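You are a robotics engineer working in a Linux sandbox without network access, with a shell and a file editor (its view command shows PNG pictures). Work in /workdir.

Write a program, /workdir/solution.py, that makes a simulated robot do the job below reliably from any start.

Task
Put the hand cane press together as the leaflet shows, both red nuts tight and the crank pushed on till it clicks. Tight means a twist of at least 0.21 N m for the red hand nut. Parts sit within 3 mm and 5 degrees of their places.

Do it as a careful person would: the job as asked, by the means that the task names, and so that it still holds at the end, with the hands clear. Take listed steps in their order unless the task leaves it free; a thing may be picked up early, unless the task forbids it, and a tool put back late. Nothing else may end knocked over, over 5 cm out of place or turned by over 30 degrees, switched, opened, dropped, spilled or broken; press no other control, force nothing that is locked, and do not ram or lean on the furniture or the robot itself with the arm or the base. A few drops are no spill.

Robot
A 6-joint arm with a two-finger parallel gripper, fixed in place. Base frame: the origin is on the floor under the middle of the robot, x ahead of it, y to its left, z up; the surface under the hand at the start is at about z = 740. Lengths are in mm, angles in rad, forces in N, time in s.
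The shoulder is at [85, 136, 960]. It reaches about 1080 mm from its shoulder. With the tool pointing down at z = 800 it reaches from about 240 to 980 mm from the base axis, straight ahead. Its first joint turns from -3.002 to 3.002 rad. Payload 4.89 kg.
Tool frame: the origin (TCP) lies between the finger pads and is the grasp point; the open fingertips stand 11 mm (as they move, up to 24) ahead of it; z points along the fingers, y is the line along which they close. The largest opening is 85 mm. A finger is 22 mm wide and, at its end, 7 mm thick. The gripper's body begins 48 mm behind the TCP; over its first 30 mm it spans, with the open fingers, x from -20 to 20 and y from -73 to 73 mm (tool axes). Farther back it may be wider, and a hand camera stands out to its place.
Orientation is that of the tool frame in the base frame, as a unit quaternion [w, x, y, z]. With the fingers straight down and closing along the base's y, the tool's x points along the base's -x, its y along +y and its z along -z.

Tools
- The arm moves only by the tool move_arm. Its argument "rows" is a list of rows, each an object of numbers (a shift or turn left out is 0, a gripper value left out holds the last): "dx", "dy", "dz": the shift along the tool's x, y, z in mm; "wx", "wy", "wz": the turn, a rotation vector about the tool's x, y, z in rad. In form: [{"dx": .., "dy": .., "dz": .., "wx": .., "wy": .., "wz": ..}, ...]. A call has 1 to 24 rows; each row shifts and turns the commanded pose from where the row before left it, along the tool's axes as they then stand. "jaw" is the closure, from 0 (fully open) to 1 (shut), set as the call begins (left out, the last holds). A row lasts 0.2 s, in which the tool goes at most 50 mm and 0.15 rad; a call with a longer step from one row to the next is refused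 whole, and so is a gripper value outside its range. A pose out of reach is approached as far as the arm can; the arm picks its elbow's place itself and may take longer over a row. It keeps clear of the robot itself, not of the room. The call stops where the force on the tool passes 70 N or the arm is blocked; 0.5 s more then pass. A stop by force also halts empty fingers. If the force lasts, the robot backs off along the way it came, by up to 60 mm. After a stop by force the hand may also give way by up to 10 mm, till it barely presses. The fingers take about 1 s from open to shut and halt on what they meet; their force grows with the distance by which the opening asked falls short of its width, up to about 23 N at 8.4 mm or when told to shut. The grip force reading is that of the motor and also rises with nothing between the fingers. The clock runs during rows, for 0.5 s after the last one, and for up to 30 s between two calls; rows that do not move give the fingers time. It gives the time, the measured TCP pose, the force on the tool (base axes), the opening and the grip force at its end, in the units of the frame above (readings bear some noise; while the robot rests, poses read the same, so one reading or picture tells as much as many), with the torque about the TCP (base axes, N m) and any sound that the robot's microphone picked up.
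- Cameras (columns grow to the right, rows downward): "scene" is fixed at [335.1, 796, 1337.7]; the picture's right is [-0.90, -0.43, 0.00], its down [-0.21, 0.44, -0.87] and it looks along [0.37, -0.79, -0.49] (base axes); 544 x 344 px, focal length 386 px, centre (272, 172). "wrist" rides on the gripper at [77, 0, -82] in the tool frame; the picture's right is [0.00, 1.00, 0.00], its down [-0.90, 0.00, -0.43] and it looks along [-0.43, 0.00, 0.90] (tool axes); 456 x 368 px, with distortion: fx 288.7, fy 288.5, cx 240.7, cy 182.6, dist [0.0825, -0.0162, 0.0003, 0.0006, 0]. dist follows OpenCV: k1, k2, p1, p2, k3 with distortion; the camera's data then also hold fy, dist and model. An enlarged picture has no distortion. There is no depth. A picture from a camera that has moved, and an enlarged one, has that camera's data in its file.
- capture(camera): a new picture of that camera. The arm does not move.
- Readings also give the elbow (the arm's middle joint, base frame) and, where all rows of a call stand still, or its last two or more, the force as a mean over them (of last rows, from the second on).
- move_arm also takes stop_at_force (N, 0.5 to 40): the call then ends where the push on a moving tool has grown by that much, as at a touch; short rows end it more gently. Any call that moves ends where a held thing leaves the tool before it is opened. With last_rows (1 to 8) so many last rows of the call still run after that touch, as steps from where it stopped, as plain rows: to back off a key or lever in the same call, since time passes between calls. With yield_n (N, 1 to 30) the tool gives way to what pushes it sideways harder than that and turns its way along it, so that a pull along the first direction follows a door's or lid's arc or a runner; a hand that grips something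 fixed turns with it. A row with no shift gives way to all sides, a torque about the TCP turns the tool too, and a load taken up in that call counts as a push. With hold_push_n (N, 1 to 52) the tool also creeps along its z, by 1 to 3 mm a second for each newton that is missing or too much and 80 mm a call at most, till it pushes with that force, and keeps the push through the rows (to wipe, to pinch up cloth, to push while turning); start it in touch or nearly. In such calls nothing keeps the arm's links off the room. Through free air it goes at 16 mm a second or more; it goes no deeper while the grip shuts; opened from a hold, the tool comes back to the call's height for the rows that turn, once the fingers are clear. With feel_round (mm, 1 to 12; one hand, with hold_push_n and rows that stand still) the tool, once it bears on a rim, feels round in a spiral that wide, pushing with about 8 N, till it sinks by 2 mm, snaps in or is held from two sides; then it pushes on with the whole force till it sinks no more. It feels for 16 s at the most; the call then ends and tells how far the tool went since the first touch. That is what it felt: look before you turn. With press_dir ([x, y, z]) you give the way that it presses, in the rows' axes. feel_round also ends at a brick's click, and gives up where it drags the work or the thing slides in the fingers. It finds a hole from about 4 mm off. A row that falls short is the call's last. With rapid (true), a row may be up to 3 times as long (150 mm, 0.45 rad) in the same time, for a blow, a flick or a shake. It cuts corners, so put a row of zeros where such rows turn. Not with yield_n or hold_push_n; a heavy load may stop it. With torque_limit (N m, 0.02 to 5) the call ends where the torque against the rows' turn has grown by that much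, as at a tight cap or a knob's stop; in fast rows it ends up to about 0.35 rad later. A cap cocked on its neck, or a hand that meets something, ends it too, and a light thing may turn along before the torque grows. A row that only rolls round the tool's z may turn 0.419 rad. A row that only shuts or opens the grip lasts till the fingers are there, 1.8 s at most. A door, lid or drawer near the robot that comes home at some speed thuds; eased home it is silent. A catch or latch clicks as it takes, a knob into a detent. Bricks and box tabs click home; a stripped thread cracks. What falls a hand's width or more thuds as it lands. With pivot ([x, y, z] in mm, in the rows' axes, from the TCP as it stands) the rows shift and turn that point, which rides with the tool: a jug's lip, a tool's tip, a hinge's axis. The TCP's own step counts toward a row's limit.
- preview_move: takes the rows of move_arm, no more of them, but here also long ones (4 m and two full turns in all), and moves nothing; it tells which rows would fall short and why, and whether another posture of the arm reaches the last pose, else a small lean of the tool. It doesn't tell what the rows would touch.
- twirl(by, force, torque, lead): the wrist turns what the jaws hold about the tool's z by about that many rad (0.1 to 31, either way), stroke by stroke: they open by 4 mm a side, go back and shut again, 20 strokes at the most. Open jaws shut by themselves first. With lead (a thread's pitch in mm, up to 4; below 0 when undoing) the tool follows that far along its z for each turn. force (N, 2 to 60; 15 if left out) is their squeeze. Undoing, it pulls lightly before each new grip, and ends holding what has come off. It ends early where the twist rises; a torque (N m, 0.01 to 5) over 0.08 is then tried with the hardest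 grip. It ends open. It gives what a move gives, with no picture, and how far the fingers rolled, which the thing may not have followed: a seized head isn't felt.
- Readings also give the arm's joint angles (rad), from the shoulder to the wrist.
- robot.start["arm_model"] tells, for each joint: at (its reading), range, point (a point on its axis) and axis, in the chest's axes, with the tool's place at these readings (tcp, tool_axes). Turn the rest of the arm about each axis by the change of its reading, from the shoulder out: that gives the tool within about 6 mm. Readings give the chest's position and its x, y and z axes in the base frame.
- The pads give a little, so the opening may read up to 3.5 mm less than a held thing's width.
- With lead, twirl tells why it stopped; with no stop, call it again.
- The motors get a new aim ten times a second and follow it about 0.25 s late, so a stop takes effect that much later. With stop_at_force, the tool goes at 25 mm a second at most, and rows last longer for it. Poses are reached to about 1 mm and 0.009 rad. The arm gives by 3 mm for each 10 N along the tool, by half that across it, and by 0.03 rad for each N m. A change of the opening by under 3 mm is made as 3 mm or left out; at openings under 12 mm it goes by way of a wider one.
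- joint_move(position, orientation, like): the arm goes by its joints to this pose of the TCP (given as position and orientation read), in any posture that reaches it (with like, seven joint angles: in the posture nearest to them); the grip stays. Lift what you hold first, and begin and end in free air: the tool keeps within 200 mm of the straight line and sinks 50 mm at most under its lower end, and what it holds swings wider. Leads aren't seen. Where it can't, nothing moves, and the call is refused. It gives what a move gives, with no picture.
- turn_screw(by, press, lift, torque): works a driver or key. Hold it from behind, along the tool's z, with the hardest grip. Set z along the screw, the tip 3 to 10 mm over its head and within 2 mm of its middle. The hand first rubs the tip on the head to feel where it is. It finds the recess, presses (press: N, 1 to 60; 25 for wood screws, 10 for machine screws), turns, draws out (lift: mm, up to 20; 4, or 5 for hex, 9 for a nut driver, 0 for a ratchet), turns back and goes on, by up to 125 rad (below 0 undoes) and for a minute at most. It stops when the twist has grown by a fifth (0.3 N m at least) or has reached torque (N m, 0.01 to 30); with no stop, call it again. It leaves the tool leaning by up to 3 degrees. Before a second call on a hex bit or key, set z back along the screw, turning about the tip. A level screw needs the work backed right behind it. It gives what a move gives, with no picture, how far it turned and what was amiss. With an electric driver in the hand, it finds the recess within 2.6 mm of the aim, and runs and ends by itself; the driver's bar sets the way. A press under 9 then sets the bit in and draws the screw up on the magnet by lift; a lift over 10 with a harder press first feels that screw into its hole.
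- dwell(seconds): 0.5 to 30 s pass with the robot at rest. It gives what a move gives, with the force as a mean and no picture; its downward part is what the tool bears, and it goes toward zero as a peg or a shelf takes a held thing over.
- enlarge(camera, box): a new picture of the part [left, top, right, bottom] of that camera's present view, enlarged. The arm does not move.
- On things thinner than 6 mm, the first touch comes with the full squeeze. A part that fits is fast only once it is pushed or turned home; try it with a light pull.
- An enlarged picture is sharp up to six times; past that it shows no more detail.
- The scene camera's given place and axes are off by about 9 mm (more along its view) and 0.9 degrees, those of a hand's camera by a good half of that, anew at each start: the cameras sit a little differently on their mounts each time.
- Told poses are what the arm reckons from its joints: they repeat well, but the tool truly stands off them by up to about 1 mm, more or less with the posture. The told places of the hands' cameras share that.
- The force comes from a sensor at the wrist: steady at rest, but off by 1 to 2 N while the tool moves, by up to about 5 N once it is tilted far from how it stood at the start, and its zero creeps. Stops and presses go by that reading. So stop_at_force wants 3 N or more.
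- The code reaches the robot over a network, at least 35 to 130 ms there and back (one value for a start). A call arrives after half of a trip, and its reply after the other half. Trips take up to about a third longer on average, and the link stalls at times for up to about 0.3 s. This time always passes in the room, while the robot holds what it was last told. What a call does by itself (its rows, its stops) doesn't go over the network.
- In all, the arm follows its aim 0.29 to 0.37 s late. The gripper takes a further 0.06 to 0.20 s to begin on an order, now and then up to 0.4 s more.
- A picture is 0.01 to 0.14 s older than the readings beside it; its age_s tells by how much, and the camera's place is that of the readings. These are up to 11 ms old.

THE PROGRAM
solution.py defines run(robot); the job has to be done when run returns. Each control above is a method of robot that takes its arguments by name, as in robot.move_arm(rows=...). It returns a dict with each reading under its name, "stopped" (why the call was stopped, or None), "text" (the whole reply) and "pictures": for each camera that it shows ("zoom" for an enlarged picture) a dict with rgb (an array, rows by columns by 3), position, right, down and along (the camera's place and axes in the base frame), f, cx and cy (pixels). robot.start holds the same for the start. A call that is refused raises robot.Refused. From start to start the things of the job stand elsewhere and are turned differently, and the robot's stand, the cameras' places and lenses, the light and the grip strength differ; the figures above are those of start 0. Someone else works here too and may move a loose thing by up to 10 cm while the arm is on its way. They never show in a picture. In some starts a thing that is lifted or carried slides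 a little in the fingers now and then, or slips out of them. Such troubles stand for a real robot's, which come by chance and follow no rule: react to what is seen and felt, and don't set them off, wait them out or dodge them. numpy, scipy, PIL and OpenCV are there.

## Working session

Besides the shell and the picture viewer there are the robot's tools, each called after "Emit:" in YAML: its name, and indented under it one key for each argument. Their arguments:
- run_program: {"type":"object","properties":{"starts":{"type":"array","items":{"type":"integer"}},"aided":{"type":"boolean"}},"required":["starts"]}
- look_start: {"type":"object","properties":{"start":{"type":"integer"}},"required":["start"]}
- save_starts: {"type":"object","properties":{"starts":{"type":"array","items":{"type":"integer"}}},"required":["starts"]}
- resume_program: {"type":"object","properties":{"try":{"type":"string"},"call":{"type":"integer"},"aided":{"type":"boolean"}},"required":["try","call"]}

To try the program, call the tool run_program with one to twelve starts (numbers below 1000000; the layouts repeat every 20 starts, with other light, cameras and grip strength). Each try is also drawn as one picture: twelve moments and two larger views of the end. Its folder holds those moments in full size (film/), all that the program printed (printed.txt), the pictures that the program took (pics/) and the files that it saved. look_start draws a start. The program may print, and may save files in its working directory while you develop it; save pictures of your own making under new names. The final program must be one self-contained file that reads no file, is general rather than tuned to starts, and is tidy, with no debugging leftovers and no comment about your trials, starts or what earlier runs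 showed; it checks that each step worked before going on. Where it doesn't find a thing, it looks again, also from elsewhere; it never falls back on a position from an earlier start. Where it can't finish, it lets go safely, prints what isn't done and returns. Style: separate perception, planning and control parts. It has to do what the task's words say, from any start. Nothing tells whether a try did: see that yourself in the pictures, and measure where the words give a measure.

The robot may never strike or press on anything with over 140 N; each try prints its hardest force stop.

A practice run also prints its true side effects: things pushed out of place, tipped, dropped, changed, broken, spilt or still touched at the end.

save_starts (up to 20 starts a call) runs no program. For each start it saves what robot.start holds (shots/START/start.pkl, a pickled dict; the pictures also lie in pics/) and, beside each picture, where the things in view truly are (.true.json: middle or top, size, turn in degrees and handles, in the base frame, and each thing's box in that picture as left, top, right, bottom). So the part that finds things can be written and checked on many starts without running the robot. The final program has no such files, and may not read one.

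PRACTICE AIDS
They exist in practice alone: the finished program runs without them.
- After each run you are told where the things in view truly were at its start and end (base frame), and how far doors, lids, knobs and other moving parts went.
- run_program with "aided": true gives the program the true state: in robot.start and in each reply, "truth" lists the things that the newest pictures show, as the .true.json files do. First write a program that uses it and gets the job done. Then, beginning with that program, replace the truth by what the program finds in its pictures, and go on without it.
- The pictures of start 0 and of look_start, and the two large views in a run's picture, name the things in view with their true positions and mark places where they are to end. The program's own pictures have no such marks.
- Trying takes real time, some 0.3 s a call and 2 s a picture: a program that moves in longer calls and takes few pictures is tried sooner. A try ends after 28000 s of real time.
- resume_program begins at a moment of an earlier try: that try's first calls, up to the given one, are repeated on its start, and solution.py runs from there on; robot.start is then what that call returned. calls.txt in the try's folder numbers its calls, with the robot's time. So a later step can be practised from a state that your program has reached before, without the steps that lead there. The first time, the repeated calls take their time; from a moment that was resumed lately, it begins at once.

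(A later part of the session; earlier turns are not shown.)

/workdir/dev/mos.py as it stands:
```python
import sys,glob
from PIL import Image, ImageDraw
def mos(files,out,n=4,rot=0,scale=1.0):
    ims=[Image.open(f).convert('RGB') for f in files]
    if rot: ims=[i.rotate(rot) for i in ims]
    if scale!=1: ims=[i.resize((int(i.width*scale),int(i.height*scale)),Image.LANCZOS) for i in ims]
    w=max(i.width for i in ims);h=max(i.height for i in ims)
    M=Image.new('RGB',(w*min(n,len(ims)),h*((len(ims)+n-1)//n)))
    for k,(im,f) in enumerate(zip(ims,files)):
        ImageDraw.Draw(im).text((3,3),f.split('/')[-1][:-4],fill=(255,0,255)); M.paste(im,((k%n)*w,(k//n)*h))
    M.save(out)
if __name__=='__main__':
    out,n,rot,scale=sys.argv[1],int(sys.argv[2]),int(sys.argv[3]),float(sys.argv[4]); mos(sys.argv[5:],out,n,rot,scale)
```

Emit:
run_program:
  starts: [7]
  aided: true

```text
start 7: the program crashed; ended at 347 s after 167 calls; force stops 0; side effects: hp mid is still touched; picture: runs/011_start7/film.png
truly, at the start (base frame, mm): juice pan middle [721.0, 181.0, 753.0], turned -92.0 degrees; juice sieve middle [869.0, 277.0, 758.0], turned -174.0 degrees; long-shaft roller middle [491.0, 216.0, 780.0], turned -155.0 degrees; short-shaft roller middle [562.0, 262.0, 780.0], turned -155.0 degrees; bronze bearing middle [609.0, 105.0, 765.0], turned -126.0 degrees; nylon bearing middle [610.0, -150.0, 760.0], turned 146.0 degrees; bronze bearing middle [532.0, -151.0, 765.0], turned 5.0 degrees; nylon bearing middle [464.0, -142.0, 760.0], turned 27.0 degrees; top bridge middle [583.0, -301.0, 752.0], turned 135.0 degrees; feed guard middle [742.0, -344.0, 789.0], turned -69.0 degrees; red hand nut middle [478.0, 27.0, 750.0], turned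 -94.0 degrees; red hand nut middle [491.0, -70.0, 750.0], turned 174.0 degrees; hand crank middle [732.0, -212.0, 752.0], turned -136.0 degrees; roller cradle middle [527.0, 238.0, 760.0], turned -65.0 degrees
truly, at the end (base frame, mm): juice pan middle [640.0, -6.0, 763.0], turned -89.0 degrees; juice sieve middle [640.0, -6.0, 772.0], turned -91.0 degrees; long-shaft roller middle [640.0, -11.0, 818.0], turned 180.0 degrees; short-shaft roller middle [562.0, 263.0, 780.0], turned -155.0 degrees; bronze bearing middle [609.0, 104.0, 800.0], turned -126.0 degrees; nylon bearing middle [610.0, -150.0, 760.0], turned 146.0 degrees; bronze bearing middle [532.0, -151.0, 765.0], turned 5.0 degrees; nylon bearing middle [464.0, -142.0, 760.0], turned 27.0 degrees; top bridge middle [583.0, -301.0, 752.0], turned 135.0 degrees; feed guard middle [742.0, -344.0, 789.0], turned -69.0 degrees; red hand nut middle [478.0, 27.0, 750.0], turned -94.0 degrees; red hand nut middle [491.0, -70.0, 750.0], turned 174.0 degrees; hand crank middle [732.0, -212.0, 752.0], turned -136.0 degrees; roller cradle middle [527.0, 238.0, 760.0], turned -65.0 degrees; cane press leaflet middle [914.0, -89.0, 873.0], turned -88.0 degrees; filter lid middle [540.0, 530.0, 755.0], turned -90.0 degrees
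Traceback (most recent call last):
  File "solution.py", line 1504, in run
    job.fit(step); save(job,i+1)
    ~~~~~~~^^^^^^
  File "solution.py", line 1456, in fit
    self.insert(step, goal)
    ~~~~~~~~~~~^^^^^^^^^^^^
  File "solution.py", line 1434, in insert
    self.travel(tool_for(goal, step.clear))
    ~~~~~~~~~~~^^^^^^^^^^^^^^^^^^^^^^^^^^^^
  File "solution.py", line 1283, in travel
    raise Trouble("there is no safe way for the hand")
<run_path>.Trouble: there is no safe way for the hand
```

```bash
cd /workdir; cat $(ls -d runs/* | tail -1)/log.txt | grep -v ' lead '
```

```text
29 leaflet [913.4 -89.1 872.1] 0.75
39 frame [639.1 -5.0 739.9] 0.76 [-5.7 3.2 -6.3 -0.7 5.6 9.0]
41 fits ((pan 0.16) (siev 0.09))
43 fits ((pan 0.95) (siev 0.44) (roll 0.00) (roll 0.27))
45 fits ((pan 0.26) (siev 0.84) (roll 0.00) (roll 0.21) (guar 0.21))
47 fits ((pan 0.37) (siev 0.38) (roll 0.57) (roll 0.00) (guar 0.46))
49 fits ((pan 0.35) (siev 0.41) (roll 0.00) (roll 0.61) (guar 0.36))
51 fits ((brid 0.68))
53 fits ((pan 0.28) (siev 0.16) (roll 0.00) (roll 0.12) (guar 0.12))
56 fits ((roll 0.00) (roll 0.10) (bear 0.21) (guar 0.23))
58 fits ((bear 0.57))
60 fits ((brid 0.19) (cran 0.67) (cran 0.27))
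62 fits ((bear 0.79) (guar 0.24))
64 fits ((bear 0.70) (guar 0.11))
66 fits ((bear 0.37) (guar 0.82))
68 fits ((nut 0.84))
70 fits ((nut 0.83))
72 fits ((bear 0.76))
72 SAVED 0
72 == juice pan 0.30
76 seen 0.92 [2.0 -0.5 -0.1 | 0.0 0.0 0.0]
80 gripped 3.00 [-0.3 -0.4 -0.3 | -0.2 0.1 0.0] [1.0 -0.2 0.4]
81 lifted [0.0 0.6 -0.2] (-0.10 -0.06 0.00)
82 load 0.90 [-2.0 -0.2 5.6 | 0.2 -5.0 0.2]
85 load 0.89 [-1.0 0.3 5.3 | 0.2 -4.2 0.0]
85 press 0.71 [0.6 -0.1 0.1 | -0.0 -0.0 0.0]
91 load 0.78 [-1.8 0.4 5.3 | 0.1 -4.1 0.6]
91 press 0.69 [0.1 0.2 -0.2 | -0.0 -0.0 -0.1]
96 settled [0.5 -1.9 9.4 | -0.3 -0.0 0.2] [1.0 -20.3 5.0]
97 in True [-0.3 0.1 0.1 | -0.2 0.2 0.0] [-0.1 -0.2 0.8]
101 placed 0.88 [0.5 -1.3 1.0 | -2.3 -0.2 0.5]
101 SAVED 1
101 == juice sieve 0.26
105 seen 0.80 [0.0 0.2 -0.3 | -0.0 -0.0 -0.1]
109 gripped 4.10 [0.4 -0.4 -0.4 | -0.4 0.1 0.2] [0.3 -0.2 1.1]
110 lifted [0.7 0.5 -0.4] (-0.14 0.10 -0.01)
111 load 0.71 [-0.1 0.0 1.7 | -0.2 -0.9 -0.0]
114 load 0.73 [0.2 -0.1 1.4 | -0.1 -1.3 -0.2]
114 press 0.79 [0.1 -0.0 0.2 | 0.0 -0.0 -0.0]
120 load 0.66 [-2.4 -0.1 -4.0 | 0.4 4.2 0.2]
120 press 0.81 [0.4 -0.1 0.1 | 0.0 -0.0 -0.0]
125 settled [0.6 0.0 28.3 | -0.0 -0.1 -0.0] [0.8 -0.4 -0.2]
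126 in True [0.0 -0.6 4.3 | -0.2 0.2 -0.0] [0.9 0.2 0.9]
130 placed 0.76 [0.3 -0.5 2.3 | 0.3 -0.3 -0.9]
130 SAVED 2
130 == long-shaft roller 0.06
134 seen 0.75 [0.8 0.2 -0.0 | 0.0 -0.0 -0.0]
138 gripped 47.70 [-0.2 0.0 -0.7 | -0.1 -0.4 -0.3] [0.7 -0.2 1.3]
139 lifted [1.1 0.9 -5.1] (-0.14 0.16 0.00)
140 load 0.81 [0.1 0.2 -0.7 | 0.1 -0.1 -0.2]
143 load 0.67 [-0.0 0.0 -0.1 | -0.0 -0.2 -0.0]
143 press 0.62 [0.5 0.2 -0.1 | -0.0 -0.0 -0.0]
149 load 0.76 [-0.0 -0.1 0.0 | -0.1 -0.0 -0.0]
149 press 0.64 [0.5 0.1 -0.6 | -0.0 0.0 -0.1]
152 settled [0.1 -0.2 16.1 | 0.0 -0.1 -0.2] [0.9 1.1 -5.2]
153 in True [0.4 -0.3 0.3 | -0.1 -0.1 -0.0] [0.8 0.7 -5.0]
157 placed 0.63 [0.5 -0.7 -0.7 | -0.1 -0.1 -0.1]
157 SAVED 3
157 == bronze bearing 0.17
161 seen 0.78 [-0.1 0.3 -0.5 | -0.0 -0.1 0.3]
165 gripped 23.30 [-0.3 -0.5 -0.4 | 0.3 -0.5 -0.0] [2.2 0.1 1.4]
166 lifted [1.2 -0.6 -1.4] (0.09 0.20 -0.02)
167 load 0.77 [-0.6 -0.5 0.1 | -0.4 0.6 -0.2]
```

```bash
cd /workdir && ls runs/011_start7/pics | grep png | tail -22 | tr '\n' ' '; python3 dev/mos.py v/a.png 5 180 0.75 $(ls runs/011_start7/pics/*zoom.png | tail -17 | head -15)
```

```text
080_zoom.png 083_zoom.png 085_zoom.png 088_zoom.png 090_zoom.png 095_zoom.png 102_zoom.png 106_zoom.png 113_zoom.png 125_zoom.png 130_zoom.png 137_zoom.png 140_zoom.png 147_zoom.png 159_zoom.png 163_zoom.png 170_zoom.png 173_zoom.png 180_zoom.png 189_zoom.png 194_zoom.png 200_zoom.png 
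```

View /workdir/v/a.png

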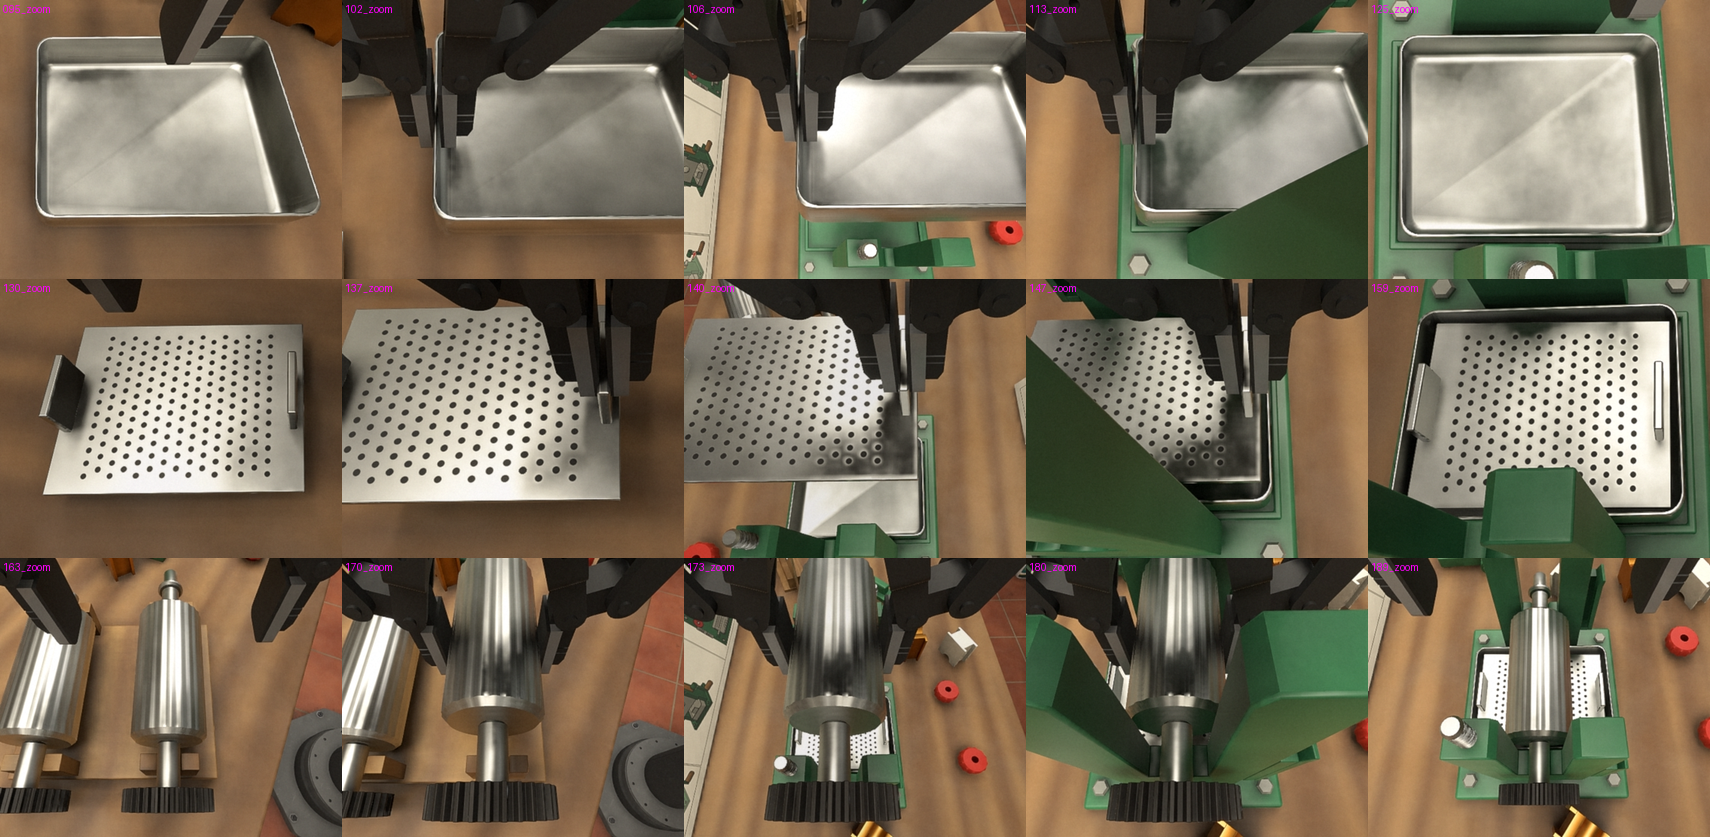

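```bash
cd /workdir && wc -l src/* dev/x_*.py && cat src/10_geometry.py src/20_parts.py src/25_kinds.py
```

```text
  255 src/10_geometry.py
  182 src/20_parts.py
   93 src/25_kinds.py
  327 src/30_perception.py
  248 src/40_planning.py
   96 src/50_control.py
  261 src/60_task.py
    4 dev/x_a.py
   38 dev/x_common.py
   32 dev/x_survey.py
 1536 total
import itertools
from dataclasses import dataclass, field
from functools import cached_property, lru_cache

import cv2
import numpy as np
from scipy.ndimage import maximum_filter
from scipy.spatial.transform import Rotation

# ======================================================================================
# GEOMETRY.  Poses are 4 x 4 matrices; lengths are in mm and angles in rad.
# ======================================================================================

X, Y, Z = np.eye(3)
SAME = np.eye(4)
SIDES = (1, -1)


def turn(rotvec):
    return cv2.Rodrigues(np.array(rotvec, float))[0]


def rotvec_of(rotation):
    return Rotation.from_matrix(rotation).as_rotvec()


def pose(position=(0, 0, 0), rotation=SAME[:3, :3]):
    result = np.eye(4)
    result[:3, :3], result[:3, 3] = rotation, position
    return result


def shift(x=0.0, y=0.0, z=0.0):
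    return pose((x, y, z))


def spin(axis, angle):
    return pose(rotation=turn(np.asarray(axis, float) * angle))


def nudge(six):
    """A motion given as three shifts and a rotation vector."""
    return pose(six[:3], turn(six[3:]))


def six_of(motion):
    return np.r_[motion[:3, 3], rotvec_of(motion[:3, :3])]


def inverse(motion):
    return pose(-motion[:3, :3].T @ motion[:3, 3], motion[:3, :3].T)


def about(axes, motion):
    """A motion that is given in `axes`, as a motion in the base frame."""
    return axes @ motion @ inverse(axes)


def carry(motion, points):
    return np.asarray(points, float) @ motion[:3, :3].T + motion[:3, 3]


def gap(first, second):
    """Distance and angle between two poses."""
    cosine = (np.sum(first[:3, :3] * second[:3, :3]) - 1) / 2
    return float(np.linalg.norm(first[:3, 3] - second[:3, 3])), float(np.arccos(np.clip(cosine, -1, 1)))


def bearing_of(vector):
    return float(np.arctan2(vector[1], vector[0]))


def wrap(angle):
    return (angle + np.pi) % (2 * np.pi) - np.pi


def unit(vectors):
    vectors = np.asarray(vectors, float)
    return vectors / np.maximum(np.linalg.norm(vectors, axis=-1, keepdims=True), 1e-12)


def swing(start, end):
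    """The smallest rotation that takes one direction to another, as a rotation vector."""
    axis = np.cross(start, end)
    return unit(axis) * np.arctan2(np.linalg.norm(axis), np.dot(start, end))


class Shape:
    """A rigid body made of convex solids, with the edges by which a camera sees it."""

    def __init__(self):
        self.solids = []      # (face normals, face offsets, corners) of each convex solid
        self.lines = []       # (start, end, one face's normal, the other face's normal)
        self.barrels = []     # (start, end, radius) of round walls, seen by their outline
        self._creases = {}

    def prism(self, outline, axis, ends, edges=True):
        """A convex outline, given in the two axes that follow `axis`, drawn out along it."""
        flat = np.asarray(outline, float)
        low, high = sorted(ends)
        rings = [np.roll(np.c_[np.full(len(flat), end), flat], axis, 1) for end in (low, high)]
        along = np.eye(3)[axis]
        walls = unit(np.cross(np.roll(rings[0], -1, 0) - rings[0], along))
        walls *= np.sign(np.sum(walls * (rings[0] - rings[0].mean(0)), 1))[:, None]
        self.solids.append((np.vstack([walls, -along, along]),
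                            np.r_[np.sum(walls * rings[0], 1), -low, high], np.vstack(rings)))
        for i in range(len(flat) if edges else 0):
            self.lines += [(ring[i - 1], ring[i], walls[i - 1], cap)
                           for ring, cap in zip(rings, (-along, along))]
            if walls[i - 1] @ walls[i] < 0.85:
                self.lines.append((rings[0][i], rings[1][i], walls[i - 1], walls[i]))
        return self

    def box(self, xs, ys, zs, edges=True):
        return self.prism([(xs[0], ys[0]), (xs[1], ys[0]), (xs[1], ys[1]), (xs[0], ys[1])], 2, zs, edges)

    def trace(self, points):
        """A visible line that is no edge of a solid, such as the rim of a hole."""
        points = np.asarray(points, float)
        self.lines += [(start, end, np.zeros(3), np.zeros(3)) for start, end in zip(points, points[1:])]
        return self

    def ring(self, centre, axis, radius, arc=(0.0, 2 * np.pi)):
        angles = np.linspace(*arc, 37)
        flat = radius * np.c_[np.zeros(len(angles)), np.cos(angles), np.sin(angles)]
        return self.trace(np.roll(flat, axis, 1) + centre)

    def rod(self, centre, axis, ends, radius, bevels=(0.0, 0.0), rims=(True, True)):
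        """A cylinder through `centre`, which is given in the two axes that follow `axis`."""
        def on_axis(place):
            return np.roll([place, *centre], axis).astype(float)

        angles = np.arange(16) * np.pi / 8
        circle = np.c_[np.cos(angles), np.sin(angles)]
        shoulders = ends[0] + bevels[0], ends[1] - bevels[1]
        self.prism(centre + radius * circle, axis, shoulders, edges=False)
        self.barrels.append((on_axis(shoulders[0]), on_axis(shoulders[1]), radius))
        for face, shoulder, bevel, rim in zip(ends, shoulders, bevels, rims):
            if rim:
                self.ring(on_axis(shoulder), axis, radius)
            if bevel:
                self.prism(centre + (radius - bevel) * circle, axis, (face, shoulder), edges=False)
                self.ring(on_axis(face), axis, radius - bevel)
        return self

    @cached_property
    def faces(self):
        normals, offsets, _ = zip(*self.solids)
        return np.vstack(normals), np.concatenate(offsets), np.cumsum([0, *map(len, offsets)])[:-1]

    @cached_property
    def corners(self):
        return np.vstack([corners for _, _, corners in self.solids])

    @cached_property
    def middle(self):
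        return (self.corners.min(0) + self.corners.max(0)) / 2

    @cached_property
    def radius(self):
        return float(np.linalg.norm(self.corners - self.middle, axis=1).max())

    @cached_property
    def skin(self):
        """Points all over the solids' edges, for clearance checks."""
        points = []
        for _, _, corners in self.solids:
            rings = corners.reshape(2, -1, 3)
            for start, end in zip(np.vstack([corners, rings[0]]),
                                  np.vstack([*np.roll(rings, 1, 1), rings[1]])):
                points.append(np.linspace(start, end, 2 + int(np.linalg.norm(end - start) / 9)))
        return np.unique(np.vstack(points).round(2), axis=0)

    def depth(self, points):
        """How far points lie inside the body; negative outside."""
        normals, offsets, firsts = self.faces
        return np.minimum.reduceat(offsets[:, None] - normals @ points.T, firsts).max(0)

    def hides(self, points, eye, slack=0.3):
        """Whether the body stands between each point and the eye, the eye's own housing aside."""
        normals, offsets, firsts = self.faces
        rate = normals @ (eye - points).T + 1e-9
        reach = (offsets[:, None] - slack - normals @ points.T) / rate
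        enter = np.maximum.reduceat(np.where(rate < 0, reach, 0.0), firsts)
        leave = np.minimum.reduceat(np.where(rate > 0, reach, 1.0), firsts)
        return (enter < np.minimum(leave, 1 - 20 / np.linalg.norm(eye - points, axis=1))).any(0)

    def creases(self, spacing):
        """Points and directions along the edges that are left where the solids join."""
        if spacing not in self._creases:
            table = np.array(self.lines)
            lengths = np.linalg.norm(table[:, 1] - table[:, 0], axis=1)
            totals = np.cumsum(lengths)
            places = np.arange(spacing / 2, totals[-1], spacing)
            index = np.searchsorted(totals, places)
            start, end, one, other = table[index].transpose(1, 0, 2)
            points = end + ((totals[index] - places) / lengths[index])[:, None] * (start - end)
            outward, sideways = unit(one + other), unit(one - other)
            filled = sum(self.depth(points + 0.4 * probe) > 0
                         for probe in (outward, -outward, sideways, -sideways))
            keep = ~one.any(1) | (filled % 2 == 1)
            self._creases[spacing] = points[keep], unit(end - start)[keep]
        return self._creases[spacing]

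    def edges_from(self, eye, spacing):
        """Points and directions along all edges and outlines that the body shows to the eye."""
        points, directions = ([table] for table in self.creases(spacing))
        for start, end, radius in self.barrels:
            along = unit(end - start)
            toward = eye - start - along * ((eye - start) @ along)
            lean = radius / max(np.linalg.norm(toward), radius + 1e-6)
            count = max(1, round(np.linalg.norm(end - start) / spacing))
            spine = start + np.outer((np.arange(count) + 0.5) / count, end - start)
            sideways = np.sqrt(1 - lean ** 2) * np.cross(along, unit(toward))
            points += [spine + radius * (lean * unit(toward) + side * sideways) for side in SIDES]
            directions.append(np.tile(along, (2 * count, 1)))
        points, directions = np.vstack(points), np.vstack(directions)
        shown = ~self.hides(points, eye)
        return points[shown], directions[shown]


@dataclass(eq=False)
class Body:
    """A shape at a place."""
    shape: Shape
    pose: np.ndarray

    @property
    def middle(self):
        return carry(self.pose, self.shape.middle)

    def depth(self, points):
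        return self.shape.depth(carry(inverse(self.pose), points))

    def hides(self, points, eye):
        back = inverse(self.pose)
        return self.shape.hides(carry(back, points), carry(back, eye))

    def clearance(self, other, enough=30.0):
        """The least gap to another body, told up to `enough`; negative where they overlap."""
        least = enough
        if np.linalg.norm(self.middle - other.middle) < self.shape.radius + other.shape.radius + enough:
            for one, two in ((self, other), (other, self)):
                points = carry(inverse(two.pose) @ one.pose, one.shape.skin)
                corners = two.shape.corners
                points = points[((points > corners.min(0) - enough) & (points < corners.max(0) + enough)).all(1)]
                if len(points):
                    least = min(least, -float(two.shape.depth(points).max()))
        return least

    def lowest(self):
        return float(carry(self.pose, self.shape.corners)[:, 2].min())

    def highest(self):
        return float(carry(self.pose, self.shape.corners)[:, 2].max())


# ======================================================================================
# THE PRESS AND THE HAND.  The press's own axes start on the table under its middle:
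# x runs from the feed side to the back, y towards the gears and z up.
# ======================================================================================

TABLE_Z = 740.0
PLATE_TOP = 10.0
LOWER_AXIS = 78.5
UPPER_AXIS = 128.5
POST_TOP = 168.5
BRIDGE_TOP = 176.5
STUD_TOP = 189.6
CHEEK_Y = 62.0
STUD_X = 26.1
GUARD_SEAT = (-39.2, 0.0, 60.0)
RAIL_TOP = 125.0
COLLAR_Y = -81.0
SHAFT_END_Y = -99.0
CRANK_THROW = 56.0
HUB_LENGTH = 27.0


def both(half):
    return -half, half


def add_rails(shape):
    for side in SIDES:
        shape.box((-46.3, -42.4), (side * 54.1, side * 69.8), (56.5, 118.3))
        shape.box((-42.4, -35.8), (side * 62.6, side * 69.8), (56.5, 118.3))
        shape.prism([(118.3, -46.3), (118.3, -42.4), (RAIL_TOP, -45.3), (RAIL_TOP, -47.3)], 1,
                    (side * 54.1, side * 69.8), edges=False)
    return shape


def frame_shape():
    shape = Shape().box(both(74.6), both(82.7), (0, 9.4), edges=False)
    shape.trace([(74.6 * a, 82.7 * b, 9.0) for a, b in ((1, 1), (1, -1), (-1, -1), (-1, 1), (1, 1))])
    shape.trace([(63.9 * a, 50.0 * b, 14.2) for a, b in ((1, 1), (1, -1), (-1, -1), (-1, 1), (1, 1))])
    sixths = np.arange(6) * np.pi / 3
    for side in SIDES:
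        cheek = side * 54.15, side * 69.8
        shape.box(both(35.8), cheek, (9.4, 71.5))
        shape.rod((side * STUD_X, side * CHEEK_Y), 2, (POST_TOP, STUD_TOP), 4.0, (0, 1.0), (False, True))
        for end in SIDES:
            shape.prism([(71.5, end * 15.05), (POST_TOP - 3.9, end * 15.05), (POST_TOP, end * 18.0),
                         (POST_TOP, end * 35.8), (71.5, end * 35.8)], 1, cheek)
            shape.prism(np.c_[end * 62 + 5 * np.cos(sixths), side * 70 + 5 * np.sin(sixths)], 2, (9.4, 15.5))
    return add_rails(shape)


def pan_shape():
    quarter = np.linspace(0, np.pi / 2, 4)
    outline = np.vstack([np.c_[a * 54.4 + 7 * np.cos(quarter + i * np.pi / 2),
                               b * 40.4 + 7 * np.sin(quarter + i * np.pi / 2)]
                         for i, (a, b) in enumerate(((1, 1), (-1, 1), (-1, -1), (1, -1)))])
    shape = Shape().prism(outline, 2, (0, 2), edges=False)
    for side in SIDES:
        shape.box((side * 60.0, side * 61.5), both(43), (2, 25), edges=False)
        shape.box(both(57), (side * 46.0, side * 47.5), (2, 25), edges=False)
    return shape.trace(np.c_[np.vstack([outline, outline[:1]]), np.full(len(outline) + 1, 25.3)])


def sieve_shape():
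    shape = Shape().box(both(56.7), both(42.7), (13.2, 14.8), edges=False)
    shape.trace([(56.7 * a, 42.7 * b, 14.8) for a, b in ((1, 1), (1, -1), (-1, -1), (-1, 1), (1, 1))])
    for side in SIDES:
        shape.box((side * 50.5, side * 53.5), both(15), (14.8, 35.8))
        shape.box(both(50), (side * 34.3, side * 37.3), (0, 13.2), edges=False)
    return shape


def add_crank_stub(shape):
    shape.rod((0, 0), 1, (COLLAR_Y, -76.4), 10.5, (1.5, 1.5))
    return shape.rod((0, 0), 1, (SHAFT_END_Y, COLLAR_Y), 6, (1.6, 0), (True, False))


def roller_shape(long_shaft):
    shape = Shape().rod((0, 0), 1, both(49), 23.9, (3, 3))
    shape.rod((0, 0), 1, (49, 76.5), 7, rims=(False, True)).rod((0, 0), 1, (76.5, 87.5), 25.8)
    if long_shaft:
        return add_crank_stub(shape.rod((0, 0), 1, (-76.4, -49), 7, rims=(False, False)))
    return shape.rod((0, 0), 1, (-72.8, -49), 7, rims=(True, False))


def bearing_shape(height, notches):
    shape = Shape()
    for end in SIDES:
        shape.box((end * 7.8, end * 14.45), both(11.5), (0, height))
        for side in SIDES:
            shape.box((end * 14.45, end * 19.95), (side * 8.6, side * 11.5), (0, height))
    shape.box(both(7.8), both(11.5), (7.5, height - 7.5 * (notches - 1)), edges=notches == 1)
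    for side in SIDES:
        shape.ring((0, side * 11.5, -0.3), 1, 7.8, both(1.2))
        if notches == 2:
            shape.ring((0, side * 11.5, height + 0.3), 1, 7.8, (np.pi - 1.2, np.pi + 1.2))
    return shape


def guard_shape():
    shape = Shape().box(both(2), both(60.9), (0, 85.8))
    return shape.ring((2, 0, 43), 0, 16.2).ring((-2, 0, 43), 0, 16.2)


def stand_shape():
    """The guard's stand, from the guard's lower edge."""
    shape = Shape().box(both(25), both(44.8), (-6, -0.1))
    for side in SIDES:
        shape.box((side * 3.4, side * 13.8), both(44.8), (-0.1, 19.6))
    return shape


def cradle_shape():
    """The part of the rollers' cradle that is under one roller, from the roller's axis."""
    shape = Shape().box(both(33), both(68), (-40, -34))
    for side in SIDES:
        shape.box(both(20), (side * 55, side * 66), (-34, 0))
    return shape


def bridge_shape():
    shape = Shape().box(both(14.7), both(48.1), (0, 8)).box(both(5.8), both(34.6), (8, 24))
    for side in SIDES:
        shape.box(both(36.8), (side * 48.1, side * 75.8), (0, 8))
        shape.ring((side * STUD_X, side * CHEEK_Y, 8), 2, 4.9)
    return shape


def nut_shape():
    shape = Shape().rod((0, 0), 2, (8, 20.2), 15.85, (0, 1.8), (True, False))
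    return shape.rod((0, 0), 2, (0, 8), 9.3, rims=(True, False)).ring((0, 0, 20.2), 2, 4.37)


def crank_shape():
    """From the mouth of the hub, whose bore opens towards +y; the arm runs along +x."""
    shape = Shape().rod((0, 0), 1, (-HUB_LENGTH, 0), 12, (2, 0))
    shape.box((10, 63.6), (-20.4, -12.7), both(7.7))
    return shape.rod((0, CRANK_THROW), 1, (-76, -23), 12, (3, 3))


def leaflet_shape():
    """From the middle of its lower edge; it leans back along +x."""
    shape = Shape().prism([(0, 0), (264, 150), (0, 193)], 1, both(210), edges=False)
    return shape.trace([(0, 210, 1), (150, 210, 264), (150, -210, 264), (0, -210, 1), (0, 210, 1)])


RAILS = add_rails(Shape())
CRANK_STUB = add_crank_stub(Shape())
FULL_OPENING = 85.0
PAD_LENGTH = 37.0


def tip_reach(opening):
    """How far the fingertips stand ahead of the TCP; they swing on links 57 mm long."""
    return 24.3 - 57.15 * (1 - np.sqrt(1 - ((opening - 10.5) / 114.3) ** 2))


@lru_cache(maxsize=None)
def hand_shape(opening):
    """The gripper with its camera, in the tool's axes."""
    tip, inner = tip_reach(opening), opening / 2
    shape = Shape().rod((0, 0), 2, (-200, -100), 39)
    shape.prism([(-20, -49), (20, -49), (42, -82), (38, -100), (-38, -100), (-42, -82)], 0, both(19))
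    shape.box((-56, -35), both(13), (-120, -81))
    shape.prism([(-79, 88), (-90, 66), (-114, 77), (-103, 100)], 1, both(13))
    shape.prism([(-97, 74), (-116, 35), (-126, 35), (-107, 78)], 1, both(6))
    elbow = 61 + 0.12 * opening, -62 - 0.3 * opening
    for side in SIDES:
        shape.box(both(11), (side * inner, side * (inner + 7.2)), (tip - PAD_LENGTH, tip))
        shape.box(both(8), (side * (inner + 7), side * (inner + 13.5)), (tip - PAD_LENGTH, tip - 6))
        shape.prism([(side * y, z) for y, z in ((inner + 1, tip - PAD_LENGTH), (inner + 15, tip - 35),
                     (inner + 31, tip - 44), elbow, (elbow[0] - 8, elbow[1] - 11), (inner + 1, tip - 48))],
                    0, both(14.5))
        shape.prism([(side * y, z) for y, z in ((inner + 1, tip - 39), (inner + 13, tip - 39), (19, -82),
                                                (6.5, -82))], 0, both(19.5))
    return shape


def hand_at(tool, opening):
    return Body(hand_shape(int(round(opening))), tool)


@dataclass(frozen=True)
class Hold:
    """A way to grip a part, in the part's own axes."""
    centre: tuple       # the point between the pads
    closing: int        # the axis along which they close
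    width: float
    depth: float        # how far the fingertips go past the centre
    rock: float = 0.0   # how far the shutting fingers lean the part over its lower edge
    roll: float = 0.0   # how far the closing axis is turned about the part's y, on a round part


@dataclass(frozen=True, eq=False)
class Kind:
    name: str
    shape: Shape
    colour: str
    folds: int = 2              # in how many turns about its z it looks the same; 0 for all
    rests: tuple = (SAME,)      # the ways in which it is laid out on the table
    seat: Shape = None          # what it is laid out in, in its own axes
    holds: tuple = ()
    patch: tuple = (0, np.inf)  # the area, in mm^2, that its colour may cover in a view from above

    @property
    def twins(self):
        """The turns about its z after which it is the same part."""
        count = self.folds or 12
        return [spin(Z, 2 * np.pi * i / count) for i in range(count)]


FRAME = Kind("frame", frame_shape(), "green")
LEAFLET = Kind("leaflet", leaflet_shape(), "pale", folds=1)
PAN = Kind("juice pan", pan_shape(), "pale", patch=(2500, 25000), holds=(
    *(Hold((side * 60.75, 0, 18), 0, 1.5, 8) for side in SIDES),
    *(Hold((0, side * 46.75, 18), 1, 1.5, 8) for side in SIDES)))
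SIEVE = Kind("juice sieve", sieve_shape(), "pale", patch=(2500, 25000), holds=(
    *(Hold((side * 52, 0, 31), 0, 3, 5) for side in SIDES),
    *(Hold((side * 52, 0, 28), 1, 30, 6) for side in SIDES)))
LONG_ROLLER, SHORT_ROLLER = (
    Kind(f"{length}-shaft roller", roller_shape(length == "long"), "pale", folds=1, rests=(shift(z=40),),
         seat=cradle_shape(), patch=(1500, 16000), holds=(Hold((0, 6, 0), 0, 47.8, 11),))
    for length in ("long", "short"))
BRONZE = Kind("bronze bearing", bearing_shape(50, 2), "bronze", patch=(60, 4000),
              holds=(Hold((0, 0, 42), 1, 23, 8), Hold((0, 0, 42), 0, 40, 8)))
NYLON = Kind("nylon bearing", bearing_shape(40, 1), "pale", patch=(300, 3500),
             holds=(Hold((0, 0, 34), 1, 23, 5.5), Hold((0, 0, 32), 0, 40, 8)))
GUARD = Kind("feed guard", guard_shape(), "pale", rests=(shift(z=6),), seat=stand_shape(), patch=(60, 14000),
             holds=tuple(Hold((0, y, 81), 0, 4, 5, rock) for y in (0, 20, -20)
                         for rock in (0, 0.07, -0.07, 0.14, -0.14, 0.21, -0.21, 0.28, -0.28)))
BRIDGE = Kind("top bridge", bridge_shape(), "green", patch=(1000, 12000), holds=(Hold((0, 0, 18), 0, 11.6, 6),))
NUT = Kind("red hand nut", nut_shape(), "red", folds=0, patch=(200, 2000), holds=(Hold((0, 0, 15), 0, 31.7, 5),))
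CRANK = Kind("hand crank", crank_shape(), "green", folds=1, patch=(300, 3000),
             rests=(shift(z=12), shift(z=12) @ spin(X, np.pi)),
             holds=(Hold((CRANK_THROW, -40, 0), 0, 24, 7), Hold((28, -16.5, 0), 1, 7.7, 6),
                    *(Hold((CRANK_THROW, -40, 0), 0, 24, 4, roll=0.25 * side) for side in SIDES)))


@dataclass(frozen=True, eq=False)
class Step:
    """A step of the leaflet."""
    kind: Kind
    goal: np.ndarray    # the part's place, in the press's axes
    clear: float        # this far from its place it is clear of the press
    entry: float        # this far from its place it meets its guides


STEPS = (
    Step(PAN, shift(z=PLATE_TOP), 185, 5),
    Step(SIEVE, shift(z=PLATE_TOP + 1.5), 185, 24),
    Step(LONG_ROLLER, shift(z=LOWER_AXIS), 125, 12),
    *(Step(BRONZE, shift(0, side * CHEEK_Y, LOWER_AXIS), 112, POST_TOP - LOWER_AXIS) for side in SIDES),
    Step(SHORT_ROLLER, shift(z=UPPER_AXIS), 75, 12),
    *(Step(NYLON, shift(0, side * CHEEK_Y, UPPER_AXIS), 62, POST_TOP - UPPER_AXIS) for side in SIDES),
    Step(GUARD, shift(*GUARD_SEAT), 130, RAIL_TOP - GUARD_SEAT[2]),
    Step(BRIDGE, shift(z=POST_TOP), 30, STUD_TOP - POST_TOP),
    *(Step(NUT, shift(side * STUD_X, side * CHEEK_Y, BRIDGE_TOP), 22, STUD_TOP - BRIDGE_TOP) for side in SIDES),
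    Step(CRANK, shift(0, COLLAR_Y, LOWER_AXIS) @ spin(Y, np.pi / 2), 28, COLLAR_Y - SHAFT_END_Y),
)
KINDS = tuple(dict.fromkeys(step.kind for step in STEPS))


@dataclass(eq=False)
class Part(Body):
    kind: Kind = None
    support: float = 0.0    # the share of its edges that the pictures bore out

    def at(self, place):
        return Part(self.shape, place, self.kind, self.support)


def part_at(kind, place):
    return Part(kind.shape, place, kind)
```

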